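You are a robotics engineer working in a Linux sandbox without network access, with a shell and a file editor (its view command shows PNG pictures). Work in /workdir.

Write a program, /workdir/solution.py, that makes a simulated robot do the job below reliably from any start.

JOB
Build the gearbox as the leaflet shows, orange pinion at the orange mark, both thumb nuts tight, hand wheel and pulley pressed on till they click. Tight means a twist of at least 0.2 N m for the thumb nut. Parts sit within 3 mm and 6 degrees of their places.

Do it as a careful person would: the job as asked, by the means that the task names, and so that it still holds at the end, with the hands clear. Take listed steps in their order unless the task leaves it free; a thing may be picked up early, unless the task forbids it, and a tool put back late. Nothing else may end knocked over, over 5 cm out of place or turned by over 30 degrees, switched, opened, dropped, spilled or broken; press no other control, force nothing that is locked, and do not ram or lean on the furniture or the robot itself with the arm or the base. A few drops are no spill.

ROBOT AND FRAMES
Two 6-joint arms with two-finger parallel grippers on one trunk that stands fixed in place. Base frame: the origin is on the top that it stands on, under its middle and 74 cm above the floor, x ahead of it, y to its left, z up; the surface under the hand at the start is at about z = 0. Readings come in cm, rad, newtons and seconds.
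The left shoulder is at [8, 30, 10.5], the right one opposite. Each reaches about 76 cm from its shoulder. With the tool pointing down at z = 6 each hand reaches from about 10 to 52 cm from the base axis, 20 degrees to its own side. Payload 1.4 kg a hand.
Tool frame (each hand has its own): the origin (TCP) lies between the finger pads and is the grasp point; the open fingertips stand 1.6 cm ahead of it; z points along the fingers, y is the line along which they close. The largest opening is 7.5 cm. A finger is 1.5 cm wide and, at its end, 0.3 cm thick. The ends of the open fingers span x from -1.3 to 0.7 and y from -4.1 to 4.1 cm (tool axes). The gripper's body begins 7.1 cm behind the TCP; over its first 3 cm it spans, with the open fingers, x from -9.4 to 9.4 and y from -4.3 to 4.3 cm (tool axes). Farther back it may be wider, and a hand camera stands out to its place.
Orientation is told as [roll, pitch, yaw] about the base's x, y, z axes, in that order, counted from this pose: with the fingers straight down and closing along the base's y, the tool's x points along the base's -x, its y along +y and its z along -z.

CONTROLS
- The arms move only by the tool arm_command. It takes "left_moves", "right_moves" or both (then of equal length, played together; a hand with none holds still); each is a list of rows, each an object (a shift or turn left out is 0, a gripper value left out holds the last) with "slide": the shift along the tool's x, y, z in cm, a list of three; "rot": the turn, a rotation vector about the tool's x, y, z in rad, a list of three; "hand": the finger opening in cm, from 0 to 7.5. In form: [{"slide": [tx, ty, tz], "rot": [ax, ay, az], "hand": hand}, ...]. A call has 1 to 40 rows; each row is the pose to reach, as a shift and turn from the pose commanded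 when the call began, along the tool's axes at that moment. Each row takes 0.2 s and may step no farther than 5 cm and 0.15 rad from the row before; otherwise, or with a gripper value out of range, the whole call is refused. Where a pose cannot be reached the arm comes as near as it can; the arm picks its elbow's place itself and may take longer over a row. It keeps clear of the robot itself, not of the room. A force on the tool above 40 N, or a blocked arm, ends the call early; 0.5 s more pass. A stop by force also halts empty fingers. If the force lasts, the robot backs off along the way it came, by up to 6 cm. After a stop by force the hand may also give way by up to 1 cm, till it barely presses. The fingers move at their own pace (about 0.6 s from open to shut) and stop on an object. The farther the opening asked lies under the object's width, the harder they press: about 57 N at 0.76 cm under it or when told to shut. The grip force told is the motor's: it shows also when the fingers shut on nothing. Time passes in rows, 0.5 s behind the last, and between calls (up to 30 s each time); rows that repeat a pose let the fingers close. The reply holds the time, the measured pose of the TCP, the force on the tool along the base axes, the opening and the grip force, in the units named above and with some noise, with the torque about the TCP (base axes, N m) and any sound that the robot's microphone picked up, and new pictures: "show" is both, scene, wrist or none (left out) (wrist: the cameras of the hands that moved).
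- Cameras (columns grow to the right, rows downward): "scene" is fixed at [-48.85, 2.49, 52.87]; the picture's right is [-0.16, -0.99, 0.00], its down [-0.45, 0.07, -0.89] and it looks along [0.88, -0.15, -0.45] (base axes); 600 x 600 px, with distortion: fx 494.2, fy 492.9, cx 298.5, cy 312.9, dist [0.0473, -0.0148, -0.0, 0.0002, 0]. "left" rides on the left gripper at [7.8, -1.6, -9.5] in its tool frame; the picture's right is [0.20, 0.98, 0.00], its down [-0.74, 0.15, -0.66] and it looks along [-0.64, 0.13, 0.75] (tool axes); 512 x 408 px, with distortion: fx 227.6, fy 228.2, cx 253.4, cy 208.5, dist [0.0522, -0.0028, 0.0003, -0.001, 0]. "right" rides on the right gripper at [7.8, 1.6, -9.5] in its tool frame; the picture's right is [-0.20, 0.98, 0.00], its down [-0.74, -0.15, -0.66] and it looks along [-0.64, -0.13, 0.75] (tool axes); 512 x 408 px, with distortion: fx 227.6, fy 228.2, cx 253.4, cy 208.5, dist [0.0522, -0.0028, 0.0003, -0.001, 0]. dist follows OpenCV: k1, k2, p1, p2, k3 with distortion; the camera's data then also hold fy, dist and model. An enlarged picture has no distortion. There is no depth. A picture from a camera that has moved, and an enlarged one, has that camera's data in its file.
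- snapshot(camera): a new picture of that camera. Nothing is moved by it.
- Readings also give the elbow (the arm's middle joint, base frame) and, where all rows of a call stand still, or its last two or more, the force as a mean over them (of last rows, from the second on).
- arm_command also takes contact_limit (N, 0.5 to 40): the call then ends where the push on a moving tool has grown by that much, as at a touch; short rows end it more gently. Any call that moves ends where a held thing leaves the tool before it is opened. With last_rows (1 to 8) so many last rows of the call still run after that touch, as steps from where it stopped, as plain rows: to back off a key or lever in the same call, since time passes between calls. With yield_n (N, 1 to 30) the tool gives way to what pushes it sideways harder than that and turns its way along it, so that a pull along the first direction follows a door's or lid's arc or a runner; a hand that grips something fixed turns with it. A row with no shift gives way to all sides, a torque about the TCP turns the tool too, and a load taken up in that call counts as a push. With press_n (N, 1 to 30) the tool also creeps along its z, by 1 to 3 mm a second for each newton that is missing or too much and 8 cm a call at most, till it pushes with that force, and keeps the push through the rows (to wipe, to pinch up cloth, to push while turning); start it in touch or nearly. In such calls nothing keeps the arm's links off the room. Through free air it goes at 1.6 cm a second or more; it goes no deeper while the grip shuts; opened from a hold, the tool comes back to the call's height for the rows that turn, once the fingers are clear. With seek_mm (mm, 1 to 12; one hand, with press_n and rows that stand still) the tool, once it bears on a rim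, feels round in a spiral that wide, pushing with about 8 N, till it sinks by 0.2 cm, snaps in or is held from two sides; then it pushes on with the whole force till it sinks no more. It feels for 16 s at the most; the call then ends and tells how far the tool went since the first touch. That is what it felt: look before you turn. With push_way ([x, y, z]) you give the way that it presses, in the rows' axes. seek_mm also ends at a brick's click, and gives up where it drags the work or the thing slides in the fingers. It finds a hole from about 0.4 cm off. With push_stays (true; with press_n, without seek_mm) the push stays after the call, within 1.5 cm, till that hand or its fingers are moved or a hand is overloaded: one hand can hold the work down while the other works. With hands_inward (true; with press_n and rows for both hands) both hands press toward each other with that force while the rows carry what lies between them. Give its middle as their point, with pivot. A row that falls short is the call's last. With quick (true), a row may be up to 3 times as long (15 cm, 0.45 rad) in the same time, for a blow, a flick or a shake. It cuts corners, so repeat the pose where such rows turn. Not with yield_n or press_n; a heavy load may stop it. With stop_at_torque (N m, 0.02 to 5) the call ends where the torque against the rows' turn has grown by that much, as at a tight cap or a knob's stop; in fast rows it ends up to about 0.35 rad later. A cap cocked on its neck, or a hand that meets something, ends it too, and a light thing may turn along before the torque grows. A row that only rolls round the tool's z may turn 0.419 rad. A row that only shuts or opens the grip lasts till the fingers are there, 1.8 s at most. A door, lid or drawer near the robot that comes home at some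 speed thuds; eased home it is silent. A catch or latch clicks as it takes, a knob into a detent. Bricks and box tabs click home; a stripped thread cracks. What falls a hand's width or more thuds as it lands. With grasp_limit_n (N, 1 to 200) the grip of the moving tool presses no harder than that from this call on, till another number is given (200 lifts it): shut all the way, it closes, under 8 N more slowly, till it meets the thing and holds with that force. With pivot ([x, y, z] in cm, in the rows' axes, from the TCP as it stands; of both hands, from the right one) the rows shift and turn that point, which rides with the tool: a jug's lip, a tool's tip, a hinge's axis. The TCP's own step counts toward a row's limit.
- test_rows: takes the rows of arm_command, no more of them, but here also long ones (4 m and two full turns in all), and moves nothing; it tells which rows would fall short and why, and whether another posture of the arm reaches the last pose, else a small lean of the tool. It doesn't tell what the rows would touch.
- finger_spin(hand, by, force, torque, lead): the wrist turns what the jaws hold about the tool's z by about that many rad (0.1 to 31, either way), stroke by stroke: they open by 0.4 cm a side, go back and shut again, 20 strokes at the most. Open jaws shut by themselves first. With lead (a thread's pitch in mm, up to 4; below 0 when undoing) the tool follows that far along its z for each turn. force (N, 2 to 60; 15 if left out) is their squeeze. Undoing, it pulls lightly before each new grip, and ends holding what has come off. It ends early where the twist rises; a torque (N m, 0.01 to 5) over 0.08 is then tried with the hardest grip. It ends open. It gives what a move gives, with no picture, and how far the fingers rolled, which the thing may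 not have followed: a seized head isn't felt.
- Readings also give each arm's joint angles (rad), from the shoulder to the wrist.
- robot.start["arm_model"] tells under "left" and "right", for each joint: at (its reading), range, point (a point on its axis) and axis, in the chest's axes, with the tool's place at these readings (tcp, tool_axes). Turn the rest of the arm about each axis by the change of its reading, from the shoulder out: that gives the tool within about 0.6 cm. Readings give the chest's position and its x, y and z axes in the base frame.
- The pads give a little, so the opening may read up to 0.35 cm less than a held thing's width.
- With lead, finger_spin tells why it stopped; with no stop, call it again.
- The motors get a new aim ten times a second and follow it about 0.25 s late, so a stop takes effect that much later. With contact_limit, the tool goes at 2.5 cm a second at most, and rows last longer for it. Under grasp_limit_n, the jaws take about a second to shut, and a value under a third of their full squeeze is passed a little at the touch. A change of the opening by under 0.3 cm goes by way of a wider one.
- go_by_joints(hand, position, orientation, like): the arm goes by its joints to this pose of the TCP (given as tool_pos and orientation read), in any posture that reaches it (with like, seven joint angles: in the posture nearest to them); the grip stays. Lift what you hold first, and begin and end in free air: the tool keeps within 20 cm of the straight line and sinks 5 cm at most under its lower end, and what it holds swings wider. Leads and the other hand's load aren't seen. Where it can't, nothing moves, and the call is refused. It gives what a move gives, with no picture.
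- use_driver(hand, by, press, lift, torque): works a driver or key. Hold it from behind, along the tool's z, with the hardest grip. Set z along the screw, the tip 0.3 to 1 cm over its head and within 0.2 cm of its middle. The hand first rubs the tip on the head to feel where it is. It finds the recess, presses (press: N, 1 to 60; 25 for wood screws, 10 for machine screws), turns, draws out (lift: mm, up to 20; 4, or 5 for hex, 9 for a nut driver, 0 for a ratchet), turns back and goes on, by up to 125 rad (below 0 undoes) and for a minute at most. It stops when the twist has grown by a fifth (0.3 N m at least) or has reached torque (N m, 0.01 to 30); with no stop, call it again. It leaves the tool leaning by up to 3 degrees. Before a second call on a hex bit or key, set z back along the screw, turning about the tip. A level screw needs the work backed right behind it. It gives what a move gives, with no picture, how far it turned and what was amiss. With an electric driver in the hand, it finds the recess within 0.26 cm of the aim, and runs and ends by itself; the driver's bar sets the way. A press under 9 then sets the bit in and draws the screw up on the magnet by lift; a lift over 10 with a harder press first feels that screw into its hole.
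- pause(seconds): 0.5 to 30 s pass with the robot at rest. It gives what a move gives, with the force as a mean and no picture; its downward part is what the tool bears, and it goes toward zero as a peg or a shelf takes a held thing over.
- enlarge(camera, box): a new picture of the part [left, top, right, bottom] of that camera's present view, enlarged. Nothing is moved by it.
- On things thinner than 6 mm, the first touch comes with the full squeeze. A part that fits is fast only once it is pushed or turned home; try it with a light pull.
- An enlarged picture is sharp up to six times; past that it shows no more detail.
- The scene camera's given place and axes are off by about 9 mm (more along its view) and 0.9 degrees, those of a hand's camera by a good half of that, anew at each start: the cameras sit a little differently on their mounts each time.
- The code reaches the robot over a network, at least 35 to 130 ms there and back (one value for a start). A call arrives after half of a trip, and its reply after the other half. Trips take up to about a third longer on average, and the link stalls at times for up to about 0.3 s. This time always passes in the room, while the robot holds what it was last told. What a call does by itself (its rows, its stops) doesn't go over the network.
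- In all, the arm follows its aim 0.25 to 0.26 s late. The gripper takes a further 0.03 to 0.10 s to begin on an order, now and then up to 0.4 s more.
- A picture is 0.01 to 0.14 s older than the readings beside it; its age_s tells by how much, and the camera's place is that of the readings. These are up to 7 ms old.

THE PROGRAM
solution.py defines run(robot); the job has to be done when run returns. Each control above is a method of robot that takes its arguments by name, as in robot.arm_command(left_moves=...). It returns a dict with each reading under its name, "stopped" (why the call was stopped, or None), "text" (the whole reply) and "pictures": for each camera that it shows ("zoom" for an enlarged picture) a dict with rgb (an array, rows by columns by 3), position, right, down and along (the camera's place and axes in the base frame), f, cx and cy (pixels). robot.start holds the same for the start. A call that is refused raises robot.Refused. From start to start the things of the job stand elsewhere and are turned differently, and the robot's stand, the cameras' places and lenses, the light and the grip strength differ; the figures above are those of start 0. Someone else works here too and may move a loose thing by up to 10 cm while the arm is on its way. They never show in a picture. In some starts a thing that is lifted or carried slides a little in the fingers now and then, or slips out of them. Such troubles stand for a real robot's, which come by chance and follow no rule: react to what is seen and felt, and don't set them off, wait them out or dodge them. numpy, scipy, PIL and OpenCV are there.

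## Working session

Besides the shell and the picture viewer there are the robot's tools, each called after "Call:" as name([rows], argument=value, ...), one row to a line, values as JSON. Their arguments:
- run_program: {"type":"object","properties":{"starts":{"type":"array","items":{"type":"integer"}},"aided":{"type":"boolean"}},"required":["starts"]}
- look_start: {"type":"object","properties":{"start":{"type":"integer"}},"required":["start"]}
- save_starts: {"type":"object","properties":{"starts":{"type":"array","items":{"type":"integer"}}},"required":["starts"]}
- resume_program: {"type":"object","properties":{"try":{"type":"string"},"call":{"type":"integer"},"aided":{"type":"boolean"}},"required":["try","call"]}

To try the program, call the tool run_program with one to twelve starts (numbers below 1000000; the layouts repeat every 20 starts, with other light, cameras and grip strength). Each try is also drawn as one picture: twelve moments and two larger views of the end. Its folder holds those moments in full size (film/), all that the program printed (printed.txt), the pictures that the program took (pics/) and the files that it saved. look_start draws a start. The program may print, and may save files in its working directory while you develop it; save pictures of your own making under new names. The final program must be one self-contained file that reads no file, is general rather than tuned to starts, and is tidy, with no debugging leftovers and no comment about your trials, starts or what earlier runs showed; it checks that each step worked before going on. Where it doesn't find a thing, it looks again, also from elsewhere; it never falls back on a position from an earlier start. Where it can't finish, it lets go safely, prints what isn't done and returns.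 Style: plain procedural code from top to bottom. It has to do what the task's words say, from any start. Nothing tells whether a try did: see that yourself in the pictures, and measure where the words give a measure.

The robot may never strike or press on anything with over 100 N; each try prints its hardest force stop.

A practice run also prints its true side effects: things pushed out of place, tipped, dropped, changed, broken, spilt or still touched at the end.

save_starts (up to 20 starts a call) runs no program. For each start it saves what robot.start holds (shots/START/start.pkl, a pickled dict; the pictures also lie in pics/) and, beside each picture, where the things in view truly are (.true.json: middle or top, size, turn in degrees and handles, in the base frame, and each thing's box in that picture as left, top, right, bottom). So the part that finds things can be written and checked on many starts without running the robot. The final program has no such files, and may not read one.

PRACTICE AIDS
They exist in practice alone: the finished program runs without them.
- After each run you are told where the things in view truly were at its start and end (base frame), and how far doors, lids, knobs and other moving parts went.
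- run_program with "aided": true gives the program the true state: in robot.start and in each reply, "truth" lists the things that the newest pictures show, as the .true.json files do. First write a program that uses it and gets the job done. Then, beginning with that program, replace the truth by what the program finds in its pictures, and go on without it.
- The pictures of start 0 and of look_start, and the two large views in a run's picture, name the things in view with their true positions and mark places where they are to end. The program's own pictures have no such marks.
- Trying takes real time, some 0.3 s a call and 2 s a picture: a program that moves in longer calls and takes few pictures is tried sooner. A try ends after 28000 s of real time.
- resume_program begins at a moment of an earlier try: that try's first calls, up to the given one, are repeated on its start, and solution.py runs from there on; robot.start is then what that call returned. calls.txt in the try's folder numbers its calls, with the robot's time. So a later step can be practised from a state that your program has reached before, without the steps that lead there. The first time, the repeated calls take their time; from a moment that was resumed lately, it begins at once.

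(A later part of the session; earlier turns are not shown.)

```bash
    wide = fit_part(view, kind, guess, (0.02, 0.12, 0.02, 0.6, 0.2, 0.4), 0.9, [])
    dlog("  held", kind.name, "found %.2f/%d wide %.2f" % (result.found, result.points, wide.found), "moved mm", (result.pose - guess)[:3, 3] * 10, "tilt", result.pose[:2, 2] / DEG, "wide", (wide.pose - guess)[:3, 3] * 10, wide.pose[:2, 2] / DEG)  #D
    result = wide if wide.found > result.found + 0.15 else result
    if result.found > 0.25:
        arm.grip = inverse(view.tool) @ result.pose


# ----------------------------------------------------------------------------- picking, putting

def holding(arm):
    return abs(arm.gap - arm.held.kind.width + 0.1) < 0.4


def foot_now(arm):
    return tool_now(arm) @ arm.grip


def over(arm, T, height, like=None):
    """The tool pose that holds the held thing at a height over T, turned as it is now or in a like pose."""
    spin = wrap(heading((tool_now(arm) if like is None else like) @ arm.grip) - heading(T))
    spin = round(spin / np.pi) * np.pi if arm.held.kind is COVER else spin
    return T @ upright(0, 0, height, spin) @ inverse(arm.grip)


def lift(arm, height):
    """Draws the hand straight up as far as the arm allows, and leaning from there on."""
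    here = tool_now(arm)
    steps = np.linspace(0, height, int(height / 0.8) + 2)[1:]
    path = [joints_for(arm, shifted(here, (0, 0, z)), -0.02) for z in steps]
    path = [raised(arm, here, here[2, 3] + z) if joints is None else joints for joints, z in zip(path, steps)]
    corners = [true_joints(arm)] + [joints for joints in path if joints is not None]
    unstopped(follow(arm, [row for a, b in zip(corners, corners[1:]) for row in np.linspace(a, b, 2 + int(length(b - a) / 0.08))[1:]] or corners))


def shut_on(arm, thing):
    """Shuts the fingers on a thing between them."""
    grip, period = inverse(tool_now(arm)) @ thing.pose, thing.kind.period
    askew = np.arctan2(grip[1, 0], grip[1, 1])
    grip = grip @ upright(0, 0, 0, -(round(askew / period) * period if period else askew))
    set_fingers(arm, 0)
    grip[1, 3] = grip[1, 3] if thing.holder is world.base else -grip[1, 2] * (thing.kind.low + 0.5)
    arm.held, arm.grip, thing.state = thing, grip, "held"
    dlog("  shut: gap %.2f" % arm.gap, "grip N", world.last[arm.side + "_grasp_force"])  #D
    if not holding(arm):
        raise Trouble("the fingers missed the " + thing.kind.name)


def reach_for(plan, measure):
    """Brings the open fingers down round a thing, measuring it from afar and from close by."""
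    arm, thing, kind = plan.arm, plan.thing, plan.thing.kind
    offset, first_heading = (plan.tool - thing.pose)[:3, 3], heading(thing.pose)

    def grip_pose(height):
        turn = rot((0, 0, wrap(heading(thing.pose) - first_heading) * (kind is COVER)))
        return pose(thing.pose[:3, 3] + turn @ offset + (0, 0, height), turn @ plan.tool[:3, :3])

    world.attempted = (arm, plan.tool)
    top = STUD_TOP if thing.holder is world.base else thing.pose[2, 3] + kind.height
    above = top + 1.5 - thing.pose[2, 3] - kind.low
    travel(arm, raised(arm, plan.tool, plan.tool[2, 3] + above), opening(kind, 0.9 if thing.holder is world.base else 1.4))
    measure(arm, thing, 2.0, 1.2)
    travel(arm, raised(arm, grip_pose(0), grip_pose(above)[2, 3]))
    slide_to(arm, grip_pose(0.7), 0.8)
    measure(arm, thing, 0.8, 0.4)
    settle(arm, grip_pose(0.5))
    slide_to(arm, grip_pose(0), 0.25)
    dlog("  at grip, off mm", (tool_now(arm) - grip_pose(0))[:3, 3] * 10, "F", world.last[arm.side + "_wrist_force"])  #D


def pick(plan):
    arm, thing = plan.arm, plan.thing
    dlog("pick", thing.kind.name, arm.side, "cost %.1f lean %.0f" % (plan.cost, np.arccos(-plan.grip[2, 2]) / DEG), thing.pose[:3, 3])  #D
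    reach_for(plan, measure_standing)
    thing.holder = None
    shut_on(arm, thing)
    slide_to(arm, shifted(tool_now(arm), (0, 0, station(thing.kind, thing.pose).rise)), 0.6)
    if not holding(arm):
        raise Trouble("the " + thing.kind.name + " slipped out")


def let_go(arm, holder, rise):
    """Opens the fingers and draws them up clear of the thing."""
    thing = arm.held
    thing.pose, thing.state, thing.holder = foot_now(arm), "built" if holder is world.base else "loose", holder
    arm.aim, arm.way, arm.held = arm.q + BAND_MIDDLE, np.zeros(6), None
    set_fingers(arm, opening(thing.kind, 0.8))
    lift(arm, rise)


def put_down(arm, stops):
    """Sets the held thing down at the first of the stations that the arm can serve."""
    thing, kind = arm.held, arm.held.kind
    choices = [(*best_posture(arm, thing, arm.grip, stop), stop) for stop in stops]
    cost, tool, stop = min(choices, key=lambda choice: choice[0] + stops.index(choice[2]), default=(np.inf, None, None))
    if tool is None:
        raise Trouble("there is no place to put the " + kind.name)
    dlog("put down", kind.name, stop.pose[:3, 3], "cost %.1f" % cost)  #D
    world.attempted = (arm, tool)
    travel(arm, raised(arm, tool, tool[2, 3] + stop.rise + 1))
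    view = look(arm, carry(stop.pose, kind.hull * (1, 1, 2)), 3.5)
    measure_held(arm, view)
    if kind is AXLE:
        before = world.rack.pose
        measure_rack(view, 0.6)
        stop.pose = world.rack.pose @ inverse(before) @ stop.pose
    elif kind is not COVER and share_of(view, "table", carry(stop.pose, np.vstack([ring(r, r, 0) for r in (kind.radius, kind.radius + 1)]))) < 0.3:
        raise Trouble("the place for the " + kind.name + " is not free")
    slide_to(arm, over(arm, stop.pose, 1.9 if kind is AXLE else 0.6, tool), 0.8)
    settle(arm, over(arm, stop.pose, 1.9 if kind is AXLE else 0.6))
    slide_to(arm, over(arm, stop.pose, -0.3), 0.15, touching=True)
    dlog("  down mm", (foot_now(arm) - stop.pose)[:3, 3] * 10, "F", world.last[arm.side + "_wrist_force"])  #D
    if (foot_now(arm) - stop.pose)[2, 3] > 0.6:
        raise Trouble("the " + kind.name + " does not go down")
    let_go(arm, world.rack if kind is AXLE else None, kind.height - kind.low + 1)
    thing.pose = stop.pose if kind is AXLE else level(thing.pose, stop.pose[2, 3])
E
cat > src/80_building.py <<'E'


# ------------------------------------------------------------------------------------- building
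# A seat is a part's place on the base: x along the base, z of its foot, and the z of the mouth,
# where its foot first meets the hole or the post that takes it.

def make_seat(kind, x, z, mouth, label):
    return SimpleNamespace(kind=kind, x=x, z=z, mouth=mouth, label=label, thing=None, home=False, done=False)


def leaflet_steps():
    first, second, third, fourth = AXLE_X
    return ([make_seat(AXLE, x, 0.4, BUSHING_TOP, "axle %d" % (k + 1)) for k, x in enumerate(AXLE_X)]
            + [make_seat(SPACER, third, 1.8, AXLE_TOP, "spacer on axle 3"),
               make_seat(SPACER, fourth, 1.8, AXLE_TOP, "lower spacer on axle 4"),
               make_seat(SPACER, fourth, 3.0, AXLE_TOP, "upper spacer on axle 4"),
               make_seat(PINION, first, 1.8, AXLE_TOP, "pinion"),
               make_seat(DOUBLE_GEAR, second, 1.8, AXLE_TOP, "double gear on axle 2"),
               make_seat(DOUBLE_GEAR, third, 3.0, AXLE_TOP, "double gear on axle 3"),
               make_seat(SPACER, second, 4.2, AXLE_TOP, "spacer on axle 2"),
               make_seat(OUTPUT_GEAR, fourth, 4.2, AXLE_TOP, "output gear")]
            + [make_seat(SLEEVE, x, PLATE_TOP, STUD_TOP, "sleeve %d" % (k + 1)) for k, x in enumerate(STUD_X)]
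            + [make_seat(COVER, 0.0, 5.45, STUD_TOP, "cover")]
            + [make_seat(NUT, x, 5.95, STUD_TOP, "thumb nut %d" % (k + 1)) for k, x in enumerate(STUD_X)]
            + [make_seat(PULLEY, fourth, 6.2, STUD_TOP, "pulley"), make_seat(WHEEL, first, 6.2, STUD_TOP, "hand wheel")])


def seat_pose(seat, z=None):
    return world.base.pose @ pose((seat.x, 0, seat.z if z is None else z))


def seat_station(seat):
    return station(seat.kind, level(seat_pose(seat), seat.z), seat.mouth + 0.6 - seat.z)


def fetch(seat):
    """Picks up a part for the seat, by way of the table if another grip or the other arm suits it much better."""
    for _ in range(3):
        if not things_of(seat.kind, "loose"):
            search(things_of(seat.kind, "lost"))
        pairs = sorted(((arm, thing) for arm in world.arms for thing in things_of(seat.kind, "loose")),
                       key=lambda pair: abs(length((pair[1].pose - pair[0].stand)[:2, 3]) - 30))
        best, goal, relay = SimpleNamespace(cost=np.inf, tool=None), seat_station(seat), None
        for arm, thing in pairs:
            plan = best_grip(arm, thing, [station(thing.kind, thing.pose), goal], best.cost)
            best = best if plan.tool is None else plan
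        for taker in world.arms if best.cost > RELAY_COST else ():
            last = best_grip(taker, pairs[0][1], [goal], best.cost - RELAY_COST)
            for giver, thing in pairs if last.tool is not None else ():
                first = best_grip(giver, thing, [station(thing.kind, thing.pose)], best.cost - RELAY_COST - last.cost)
                for stop in resting_places(thing, (giver, taker)) if first.tool is not None else ():
                    cost = RELAY_COST + first.cost + last.cost + sum(
                        stop.weight * best_posture(plan.arm, thing, plan.grip, stop)[0] for plan in (first, last))
                    if cost < best.cost:
                        best, relay = SimpleNamespace(**{**vars(first), "cost": cost}), stop
        if best.tool is None:
            raise GiveUp("no hand can bring a " + seat.kind.name + " to its place")
        pick(best)
        if relay is None:
            return best.arm
        put_down(best.arm, [relay])
    raise Trouble("the " + seat.kind.name + " was handed about in vain")


def measure_base(view, skip, search=0.5):
    """Notes the base's pose as this picture shows it. Raises Trouble if it is not there."""
    held = [(view.arm.held.kind.shape, view.tool @ view.arm.grip)] if view.arm.held else []
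    others = [(thing.kind.shape, thing.pose) for thing in standing_things(skip) if thing.holder is world.base]
    result = fit(view, BASE.shape, level(world.base.pose), (0.004, 0.004, 0.01, 0.3, 0.3, 0.08), search, others + held)
    dlog("  base found %.2f/%d" % (result.found, result.points), "moved mm", (result.pose - world.base.pose)[:3, 3] * 10, "turned %.2f" % (wrap(heading(result.pose) - heading(world.base.pose)) / DEG))  #D
    if result.found < 0.3:
        world.base.state = "lost"
        raise Trouble("the base is not where it was")
    move_with(world.base, result.pose)
    return others + held + [(BASE.shape, result.pose)]


def look_at_seat(arm, seat, search=0.5):
    """Measures the held part and its seat in one picture. Gives the pose of the seat's mouth."""
    points = np.vstack([carry(foot_now(arm), seat.kind.hull), [seat_pose(seat, z)[:3, 3] for z in (seat.mouth, PLATE_TOP)]])
    view = look(arm, points, 1.8 + 2 * search)
    keep(view, "seat " + seat.label, base=world.base.pose, grip=arm.grip, kind=seat.kind.name, x=seat.x, things=[(t.kind.name, t.pose) for t in standing_things()])  #D
    measure_held(arm, view)
    others = measure_base(view, [], search)
    mouth = seat_pose(seat, seat.mouth)
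    if seat.mouth == AXLE_TOP:
        others = [(shape, T) for shape, T in others if shape is not AXLE.shape or length((T - mouth)[:2, 3]) > 1]
        result = fit(view, AXLE.shape, seat_pose(seat, 0.4), (0.012, 0.012, 1e-3, 0.03, 0.03, 0.03), 0.15, others)
        dlog("  axle found %.2f/%d" % (result.found, result.points), "tip off mm", (carry(result.pose, (0, 0, 5.6)) - mouth[:3, 3]) * 10)  #D
        if result.found > 0.3:
            mouth[:3, 3] = carry(result.pose, (0, 0, AXLE.height))
    return mouth


def height_over(arm, seat):
    return (foot_now(arm) - seat_pose(seat))[2, 3]


def enter(arm, seat):
    """Steers the held part over its seat and lowers it till its hole or its post has taken it."""
    stop = seat_station(seat)
    _, tool = best_posture(arm, arm.held, arm.grip, stop)
    if tool is None:
        put_down(arm, resting_places(arm.held, [arm]))
        raise Trouble("the seat is out of reach with this grip")
    world.attempted = (arm, tool)
    travel(arm, raised(arm, tool, tool[2, 3] + stop.rise + 2.2))
    mouth = look_at_seat(arm, seat, 1.0)
    travel(arm, raised(arm, over(arm, mouth, 0.8, tool), 0))
    for nearer, aside in ((0, 0), (0.13, 0), (-0.13, 0), (0, 0.12), (0, -0.12), (0.26, 0), (-0.26, 0)):
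        settle(arm, over(arm, mouth, 0.5))
        mouth = look_at_seat(arm, seat)
        toward = (tool_now(arm) @ camera_in_tool(arm) - mouth)[:3, 3] * (1, 1, 0)
        toward /= length(toward)
        aim = shifted(mouth, nearer * toward + aside * np.cross((0, 0, 1), toward))
        for _ in range(3):
            miss = foot_now(arm) - aim
            dlog("  hover miss mm", miss[:3, 3] * 10, "tilt", miss[:2, 2] / DEG)  #D
            if length(miss[:2, 3]) < 0.06 and length(miss[:2, 2]) < 1.5 * DEG:
                break
            settle(arm, over(arm, aim, 0.5))
        slide_to(arm, over(arm, aim, -0.85), 0.16, touching=True)
        dlog("  entered mm", (foot_now(arm) - mouth)[:3, 3] * 10, "F", world.last[arm.side + "_wrist_force"])  #D
        if (foot_now(arm) - mouth)[2, 3] < -0.45:
            return
        keep(look(arm, [mouth[:3, 3]], 4), "blocked")  #D
        slide_to(arm, over(arm, aim, 0.7), 0.5)
    raise Trouble("the " + seat.kind.name + " does not go in")


def work_home(arm, seat):
    """Pushes the held part down to its seat, and wiggles it where it sticks."""
    slide_to(arm, over(arm, seat_pose(seat), -0.35), 0.3, touching=True)
    dlog("  home mm", (foot_now(arm) - seat_pose(seat))[:3, 3] * 10, "F", world.last[arm.side + "_wrist_force"])  #D
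    for size in (1.0, 1.6):
        height = height_over(arm, seat)
        if height < 0.22:
            return
        middle = over(arm, seat_pose(seat), height - 0.55) @ arm.grip
        twist = 0.0 if seat.kind is COVER else 0.1
        poses = [middle @ upright(0.12 * size * np.cos(a), 0.12 * size * np.sin(a), 0, twist * size * np.sin(a / 2))
                 for a in np.linspace(0, 4 * np.pi, 21)]
        path = [joints_for(arm, T @ inverse(arm.grip), -0.05) for T in poses + [middle]]
        if all(joints is not None for joints in path):
            unstopped(follow(arm, path, touching=True))
        slide_to(arm, over(arm, seat_pose(seat), max(-0.35, height_over(arm, seat) - 0.9)), 0.3, touching=True)
        dlog("  wiggled mm", (foot_now(arm) - seat_pose(seat))[:3, 3] * 10, "F", world.last[arm.side + "_wrist_force"])  #D


def press_on(arm, seat):
    """Presses the held wheel or pulley down till it clicks."""
    for beyond in np.arange(0.3, 1.9, 0.25):
        if "snap" in world.heard or "click" in world.heard:
            seat.home = True
            return
        slide_to(arm, over(arm, seat_pose(seat), -beyond) if beyond < 0.4 else shifted(aim, (0, 0, -0.25)), 0.3, touching=True)
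        aim = over(arm, seat_pose(seat), -beyond)
        dlog("  press mm", (foot_now(arm) - seat_pose(seat))[:3, 3] * 10, "F", world.last[arm.side + "_wrist_force"], world.heard)  #D


def measure_seated(arm, thing, margin=2.0, search=0.6):
    """Notes how high a part sits on its post. Tells whether the picture shows that."""
    seat = next(seat for seat in world.seats if seat.thing is thing)
    view = look(arm, np.vstack([carry(thing.pose, thing.kind.hull), seat_pose(seat, PLATE_TOP)[:3, 3]]), margin + 1)
    keep(view, "seated " + seat.label, base=world.base.pose, kind=seat.kind.name, guess=thing.pose, things=[(t.kind.name, t.pose) for t in standing_things()])  #D
    measure_base(view, [])
    others, results = occluders([thing], thing.pose[:3, 3]), []
    for z in {round(z, 1) for z in (seat.z, (inverse(world.base.pose) @ thing.pose)[2, 3])}:
        guess = seat_pose(seat, z) @ upright(0, 0, 0, wrap(heading(thing.pose) - heading(world.base.pose)))
        results.append(fit_part(view, thing.kind, guess, (0.01, 0.01, 0.004, 0.04, 0.04, 0.5), search, others))
    best = max(results, key=lambda result: result.found)
    dlog("  seated", seat.label, "found %.2f/%d" % (best.found, best.points), "off mm", (inverse(seat_pose(seat)) @ best.pose)[:3, 3] * 10)  #D
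    if best.found > 0.3:
        thing.pose = best.pose
    return best.found > 0.3


def seated_height(seat):
    return (inverse(seat_pose(seat)) @ seat.thing.pose)[2, 3]


def take_hold(seat):
    """Grips a part that sits on its post."""
    thing, best = seat.thing, SimpleNamespace(cost=np.inf, tool=None)
    for arm in world.arms:
        plan = best_grip(arm, thing, [station(seat.kind, thing.pose, STUD_TOP - seat.z)], best.cost)
        best = best if plan.tool is None else plan
    if best.tool is None:
        raise GiveUp("no hand can get at the " + seat.label)
    reach_for(best, measure_seated)
    shut_on(best.arm, thing)
    return best.arm


def seat_part(arm, seat):
    """Brings the held part home on its post, lets it go and looks whether it sits."""
    if seat.kind in (WHEEL, PULLEY):
        press_on(arm, seat)
    elif seat.kind is not NUT:
        work_home(arm, seat)
    felt = height_over(arm, seat)
    let_go(arm, world.base, max(seat.mouth + 0.6, seat.z + seat.kind.height + 0.8 - seat.kind.low) - seat.z - felt)
    seat.thing.pose = seat_pose(seat, seat.z + max(felt, 0)) @ upright(0, 0, 0, wrap(heading(seat.thing.pose) - heading(world.base.pose)))
    measure_seated(arm, seat.thing)
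    if seat.kind not in (WHEEL, PULLEY):
        seat.home = seated_height(seat) < (1.1 if seat.kind is NUT else 0.25) or felt < 0.12
    if not seat.home:
        raise Trouble("the " + seat.label + " is not home")
    if seat.kind is not NUT:
        seat.thing.pose = level(seat.thing.pose, seat.z)
        seat.thing.pose[:3, 3] = seat_pose(seat)[:3, 3]


# ------------------------------------------------------------------------------------- screwing
# The wrist's torque reading includes the joints' friction, so it is taken against a stroke made
# with open fingers.

STROKE_STEP, FIRM_TWIST, TIGHT_TWIST = 0.1, 0.17, 0.4


def nut_strokes(arm, seat, lean):
    """The longest clockwise run of turns about the nut through which the hand can hold it."""
    grip, T, runs = grip_of(NUT, lean), level(seat_pose(seat), seat.z), [[]]
    hand, columns = hand_balls(arm, opening(NUT, 1.0), False), all_columns([seat.thing])
    for spin in np.arange(4 * np.pi, 0, -STROKE_STEP):
        tool = upright(*T[:3, 3], spin) @ inverse(grip)
        low, high = (joints_for(arm, shifted(tool, (0, 0, z)), 0.05) for z in (0, 1.5))
        if low is not None and high is not None and low[2] > -1.0 and room_at(arm, low, hand, columns)[0] > 0.25:
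            runs[-1].append(spin)
        elif runs[-1]:
            runs.append([])
    longest = max(runs, key=len)
    spins = longest[max(0, (len(longest) - 31) // 2):][:31]
    return SimpleNamespace(arm=arm, thing=seat.thing, grip=grip, spins=spins, worth=len(spins) - (lean / (6 * DEG)) ** 2)


def nut_tool(plan, spin):
    return upright(*plan.thing.pose[:3, 3], spin) @ inverse(plan.grip)


def turn_through(plan, spins, rest):
    """Turns the hand about the nut. Gives the twist that it reads at the end."""
    path = [joints_for(plan.arm, nut_tool(plan, spin), -0.1) for spin in spins]
    if any(joints is None for joints in path):
        raise Trouble("a pose is out of reach")
    return unstopped(follow(plan.arm, path, rest=rest, touching=True))[plan.arm.side + "_wrist_torque"][2]


def turn_back(plan, spin):
    set_fingers(plan.arm, opening(NUT, 1.0))
    turn_through(plan, np.linspace(spin, plan.spins[0], int((plan.spins[0] - spin) / 0.125) + 2), 1)


def screw_stroke(plan, idle):
    """One stroke with the nut in the fingers. Gives the last turn of the hand and the twist there."""
    spin, twist, spins = plan.spins[0], 0.0, plan.spins
    while spin > spins[-1] + 0.05 and twist < TIGHT_TWIST:
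        steps = spin - STROKE_STEP * (np.arange(1, 4) if twist < FIRM_TWIST else np.array([0.7]))
        spin = max(steps[-1], spins[-1])
        twist = turn_through(plan, np.maximum(steps, spin), 2) - np.interp(spin, *idle)
        world.twists.append(twist)  #D
    return spin, twist


def screw_down(seat):
    """Turns the nut down its stud, stroke by stroke, till it is tight on the cover."""
    plans = [nut_strokes(arm, seat, lean * DEG) for arm in world.arms for lean in (0, 8, -8, 16, 24)]
    plan = max(plans, key=lambda plan: plan.worth - 99 * (len(plan.spins) < 7) - 6 * sum(arm is plan.arm for arm, _ in world.failures))
    if len(plan.spins) < 7:
        raise GiveUp("no hand can turn the " + seat.label)
    arm, plan.tool, world.last_plan = plan.arm, nut_tool(plan, plan.spins[0]), plan
    dlog("screw", arm.side, len(plan.spins), "lean %.0f" % (np.arccos(-plan.grip[2, 2]) / DEG))  #D
    reach_for(plan, measure_seated)
    marks = list(range(0, len(plan.spins) - 1, 3))
    idle = [(plan.spins[:mark + 4][-1], turn_through(plan, plan.spins[mark + 1:mark + 4], 2)) for mark in marks]
    idle, turned_by = np.transpose(idle[::-1]), 0.0
    dlog("  idle", idle[1][::-1])  #D
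    turn_back(plan, plan.spins[-1])
    while turned_by < 60:
        measure_seated(arm, seat.thing, 0.8, 0.3)
        settle(arm, nut_tool(plan, plan.spins[0]))
        set_fingers(arm, 0)
        if abs(arm.gap - NUT.width + 0.1) > 0.4:
            raise Trouble("the fingers missed the " + seat.label)
        world.twists = []  #D
        spin, twist = screw_stroke(plan, idle)
        turned_by += plan.spins[0] - spin
        dlog("  stroke %.1f" % turned_by, np.array(world.twists), "F", world.last[arm.side + "_wrist_force"])  #D
        arm.aim, arm.way = arm.q + BAND_MIDDLE, np.zeros(6)
        if twist >= TIGHT_TWIST:
            set_fingers(arm, opening(NUT, 1.0))
            lift(arm, 2.5)
            if measure_seated(arm, seat.thing) and seated_height(seat) > 0.25:
                raise Trouble("the " + seat.label + " binds above the cover")
            return
        turn_back(plan, spin)
    raise Trouble("the " + seat.label + " does not get tight")


# -------------------------------------------------------------------------------------- the job

def recover():
    """After trouble: notes what has left the fingers, and draws a low hand up."""
    if world.attempted:
        world.failures.append(world.attempted)
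    for arm in world.arms:
        arm.aim, arm.way = arm.q + BAND_MIDDLE, np.zeros(6)
        thing = arm.held
        if thing and thing.holder is world.base:
            thing.state, arm.held = "built", None
        elif thing and not holding(arm):
            thing.pose, thing.state, arm.held = level(foot_now(arm)), "lost", None
        if thing and not arm.held or not arm.held and arm.gap < 3.0 and tool_now(arm)[2, 3] < 9:
            set_fingers(arm, opening(thing.kind, 0.8) if thing else arm.gap + 0.6)
        lowest = moved_balls(tool_now(arm), hand_balls(arm, arm.gap))[:, 2].min()
        if lowest < STUD_TOP + 0.8:
            try:
                lift(arm, STUD_TOP + 1 - lowest)
            except Trouble:
                continue


def build(seat):
    """Does one step of the leaflet, and tries again in another way after trouble."""
    world.failures, world.heard = [], ""
    for _ in range(9):
        world.attempted = None
        try:
            if world.base.state == "lost":
                search([world.base])
            if seat.thing is None:
                arm = next((arm for arm in world.arms if arm.held), None) or fetch(seat)
                enter(arm, seat)
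                seat.thing, arm.held.holder = arm.held, world.base
                seat_part(arm, seat)
            elif not seat.home:
                seat_part(take_hold(seat), seat)
            if seat.kind is NUT:
                screw_down(seat)
            seat.done = True
            return
        except (Trouble, world.robot.Refused) as trouble:
            say("!", seat.label + ":", trouble)  #D
            last_trouble = trouble
            recover()
    raise GiveUp(seat.label + ": " + str(last_trouble))


def clear_hands():
    """Sets down what a hand still holds, and draws both arms in."""
    for arm in world.arms:
        for _ in range(3):
            try:
                if arm.held:
                    put_down(arm, resting_places(arm.held, [arm]))
                if tool_now(arm)[2, 3] < 17:
                    swing = max((arm.home[0], arm.q[0]), key=lambda swing: room_at(
                        arm, tucked(arm, swing, 5), hand_balls(arm, arm.gap), all_columns())[0])
                    travel(arm, tucked(arm, swing, 5))
                break
            except (Trouble, world.robot.Refused):
                recover()


def make_thing(kind, T=None, holder=None):
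    """A thing is lost, loose, held, built or fixed. Its holder is the base or the rack that it stands in."""
    return SimpleNamespace(kind=kind, pose=np.eye(4) if T is None else T, state="lost", holder=holder, seen=False)


def begin(robot):
    world.robot, world.dice, world.seats = robot, np.random.default_rng(1), leaflet_steps()
    world.robot = Tap(robot)  #D
    world.arms = [make_arm(side, robot.start) for side in STANDS]
    world.base, world.rack, world.rest, world.cover = (make_thing(kind) for kind in (BASE, RACK, REST, COVER))
    world.things = ([world.base, world.rack, world.rest, world.cover]
                    + [make_thing(AXLE, pose((x, 0, 0.4)), world.rack) for x in RACK_X]
                    + [make_thing(seat.kind) for seat in world.seats if seat.kind in ROUND_PARTS])
    world.boards, world.mistakes, world.failures, world.attempted, world.heard = [], [], [], None, ""


def run(robot):
    begin(robot)
    try:
        survey() if not resumed(robot) else None  #D
        survey()  #C
        for seat in world.seats:
            if seat.done: continue  #D
            save_state(); dlog("==", seat.label, "cpu %.0f" % time.process_time())  #D
            build(seat)
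    except (GiveUp, Trouble, robot.Refused) as trouble:
        print("Stopped:", trouble)
    clear_hands()
    undone = [seat.label for seat in world.seats if not seat.done]
    print("Not done: " + ", ".join(undone) if undone else "The gearbox is built.")
    say("cpu %.0f" % time.process_time())  #D
E
python3 - <<'E'
exec(open('/workdir/dev/ed.py').read())
sub('src/10_geometry.py','''    """A step did not work."""
''','''    """A step did not work, and may be tried again."""


class GiveUp(Exception):
    """The job cannot go on."""
''')
sub('src/80_building.py','def make_seat','RELAY_COST = 3.0\n\n\ndef make_seat',', world.last_plan = plan.arm, nut_tool(plan, plan.spins[0]), plan',' = plan.arm, nut_tool(plan, plan.spins[0])')
cut('src/80_building.py','def press_on','def measure_seated','''def press_on(arm, seat):
    """Presses the held wheel or pulley down till it clicks."""
    home = over(arm, seat_pose(seat), 0)
    for beyond in np.arange(0.3, 1.9, 0.25):
        path = [joints_for(arm, shifted(home, (0, 0, -depth)), -0.05) for depth in (beyond - 0.12, beyond)]
        if any(joints is None for joints in path):
            break
        unstopped(follow(arm, path, touching=True))
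        dlog("  press mm", (foot_now(arm) - seat_pose(seat))[:3, 3] * 10, "F", world.last[arm.side + "_wrist_force"], world.heard)  #D
        if "snap" in world.heard or "click" in world.heard:
            seat.home = True
            break


''')
E
cat > dev/build.py <<'E'
import sys,glob,re
src=''.join(open(f).read() for f in sorted(glob.glob('/workdir/src/*.py')))
clean=''.join(re.sub(r'  #C$','',l) for l in src.splitlines(True) if not l.rstrip().endswith('#D'))
open('/workdir/dev/sol.py','w').write(clean)
src=''.join(l for l in src.splitlines(True) if not l.rstrip().endswith('#C')) if sys.argv[1:] else clean
for f in sys.argv[1:]: src+='\n\n'+open(f).read()
open('/workdir/solution.py','w').write(src)
compile(src,'s','exec'); compile(clean,'c','exec'); print(src.count('\n'),'lines')
E
cat >> dev/hook.py <<'E'
_say=say
def say(*a): _say(*a); dlog(*a)
_KINDS=(BASE,RACK,REST,AXLE,SPACER,SLEEVE,PINION,DOUBLE_GEAR,OUTPUT_GEAR,COVER,NUT,WHEEL,PULLEY)
class _P(pickle.Pickler):
    def persistent_id(s,o):
        for k in _KINDS:
            if o is k: return k.name
class _U(pickle.Unpickler):
    def persistent_load(s,n): return [k for k in _KINDS if k.name==n][0]
def save_state():
    d={k:v for k,v in vars(world).items() if k not in('robot','last','truth','maps')}
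    _P(open('state%d.pkl'%_calls[0],'wb')).dump(d)
    if not os.path.exists('maps.pkl'): pickle.dump({'table':world.maps['table']},open('maps.pkl','wb'))
def load_state(f):
    vars(world).update(_U(open(f,'rb')).load()); world.maps=pickle.load(open(os.path.dirname(f)+'/maps.pkl','rb'))
def resumed(robot):
    if robot.start['time']<1: return False
    f=open('/workdir/dev/resume.txt').read().strip(); load_state('/workdir/runs/'+f); _calls[0]=int(f.split('state')[1][:-4]); note_readings(robot.start); return True
E
python3 dev/build.py dev/hook.py; python3 -m pyflakes solution.py 2>/dev/null | head; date
```

```text
2025 lines
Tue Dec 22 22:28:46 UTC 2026
```

```bash
cd /workdir; wc -l src/*.py dev/hook.py solution.py; cat dev/build.py; cat dev/hook.py; ls runs | tail -5
```

```text
   146 src/10_geometry.py
   131 src/20_shapes.py
   187 src/30_vision.py
   168 src/40_arms.py
   229 src/50_room.py
   146 src/60_calibration.py
   216 src/65_finding.py
    97 src/68_survey.py
   261 src/70_handling.py
   401 src/80_building.py
    42 dev/hook.py
  2025 solution.py
  4049 total
import sys,glob,re
src=''.join(open(f).read() for f in sorted(glob.glob('/workdir/src/*.py')))
clean=''.join(re.sub(r'  #C$','',l) for l in src.splitlines(True) if not l.rstrip().endswith('#D'))
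open('/workdir/dev/sol.py','w').write(clean)
src=''.join(l for l in src.splitlines(True) if not l.rstrip().endswith('#C')) if sys.argv[1:] else clean
for f in sys.argv[1:]: src+='\n\n'+open(f).read()
open('/workdir/solution.py','w').write(src)
compile(src,'s','exec'); compile(clean,'c','exec'); print(src.count('\n'),'lines')
# ---- dev only
import pickle, time, os, sys
np.set_printoptions(precision=2,suppress=True,linewidth=200)
_n=[0]; _calls=[0]; _t=[0]
def say(*a): print('[%d %.0fs]'%(_calls[0],_t[0]),*a,flush=True)
def dlog(*a): print('[%d %.0fs]'%(_calls[0],_t[0]),*a,file=open('dlog.txt','a'))
class Tap:
    def __init__(s,r): s.r=r; s.Refused=r.Refused; s.start=r.start
    def __getattr__(s,name):
        f=getattr(s.r,name)
        def g(**k):
            r=f(**k); _calls[0]+=1; _t[0]=r.get('time',_t[0]); world.last=r
            odd=[l for l in r.get('text','').split('\n') if l.strip() and not l.startswith(('left_','right_','time','chest','left joints','right joints'))]
            if odd and name!='enlarge': dlog('   !!',odd,[k for k in r if not k.startswith(('left','right','chest'))])
            if r.get('truth'): world.truth=r['truth']
            return r
        return g
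def keep(view,tag,**extra):
    """saves a view with its calibration for offline work"""
    os.makedirs('v',exist_ok=True); d={k:v for k,v in vars(view).items() if k not in('arm','layers')}
    d['arm']=SimpleNamespace(side=view.arm.side,table=view.arm.table,errors=view.arm.errors.copy(),mount=view.arm.mount,lens=view.arm.lens)
    d.update(extra,tag=tag); _n[0]+=1
    d['rgb']=cv2.imencode('.png',np.uint8(view.rgb))[1]
    pickle.dump(d,open('v/%04d_%s.pkl'%(_n[0],tag.replace(' ','_')),'wb'))
_say=say
def say(*a): _say(*a); dlog(*a)
_KINDS=(BASE,RACK,REST,AXLE,SPACER,SLEEVE,PINION,DOUBLE_GEAR,OUTPUT_GEAR,COVER,NUT,WHEEL,PULLEY)
class _P(pickle.Pickler):
    def persistent_id(s,o):
        for k in _KINDS:
            if o is k: return k.name
class _U(pickle.Unpickler):
    def persistent_load(s,n): return [k for k in _KINDS if k.name==n][0]
def save_state():
    d={k:v for k,v in vars(world).items() if k not in('robot','last','truth','maps')}
    _P(open('state%d.pkl'%_calls[0],'wb')).dump(d)
    if not os.path.exists('maps.pkl'): pickle.dump({'table':world.maps['table']},open('maps.pkl','wb'))
def load_state(f):
    vars(world).update(_U(open(f,'rb')).load()); world.maps=pickle.load(open(os.path.dirname(f)+'/maps.pkl','rb'))
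def resumed(robot):
    if robot.start['time']<1: return False
    f=open('/workdir/dev/resume.txt').read().strip(); load_state('/workdir/runs/'+f); _calls[0]=int(f.split('state')[1][:-4]); note_readings(robot.start); return True
018_start50
018_start53
018_start55
018_start56
018_start59
```

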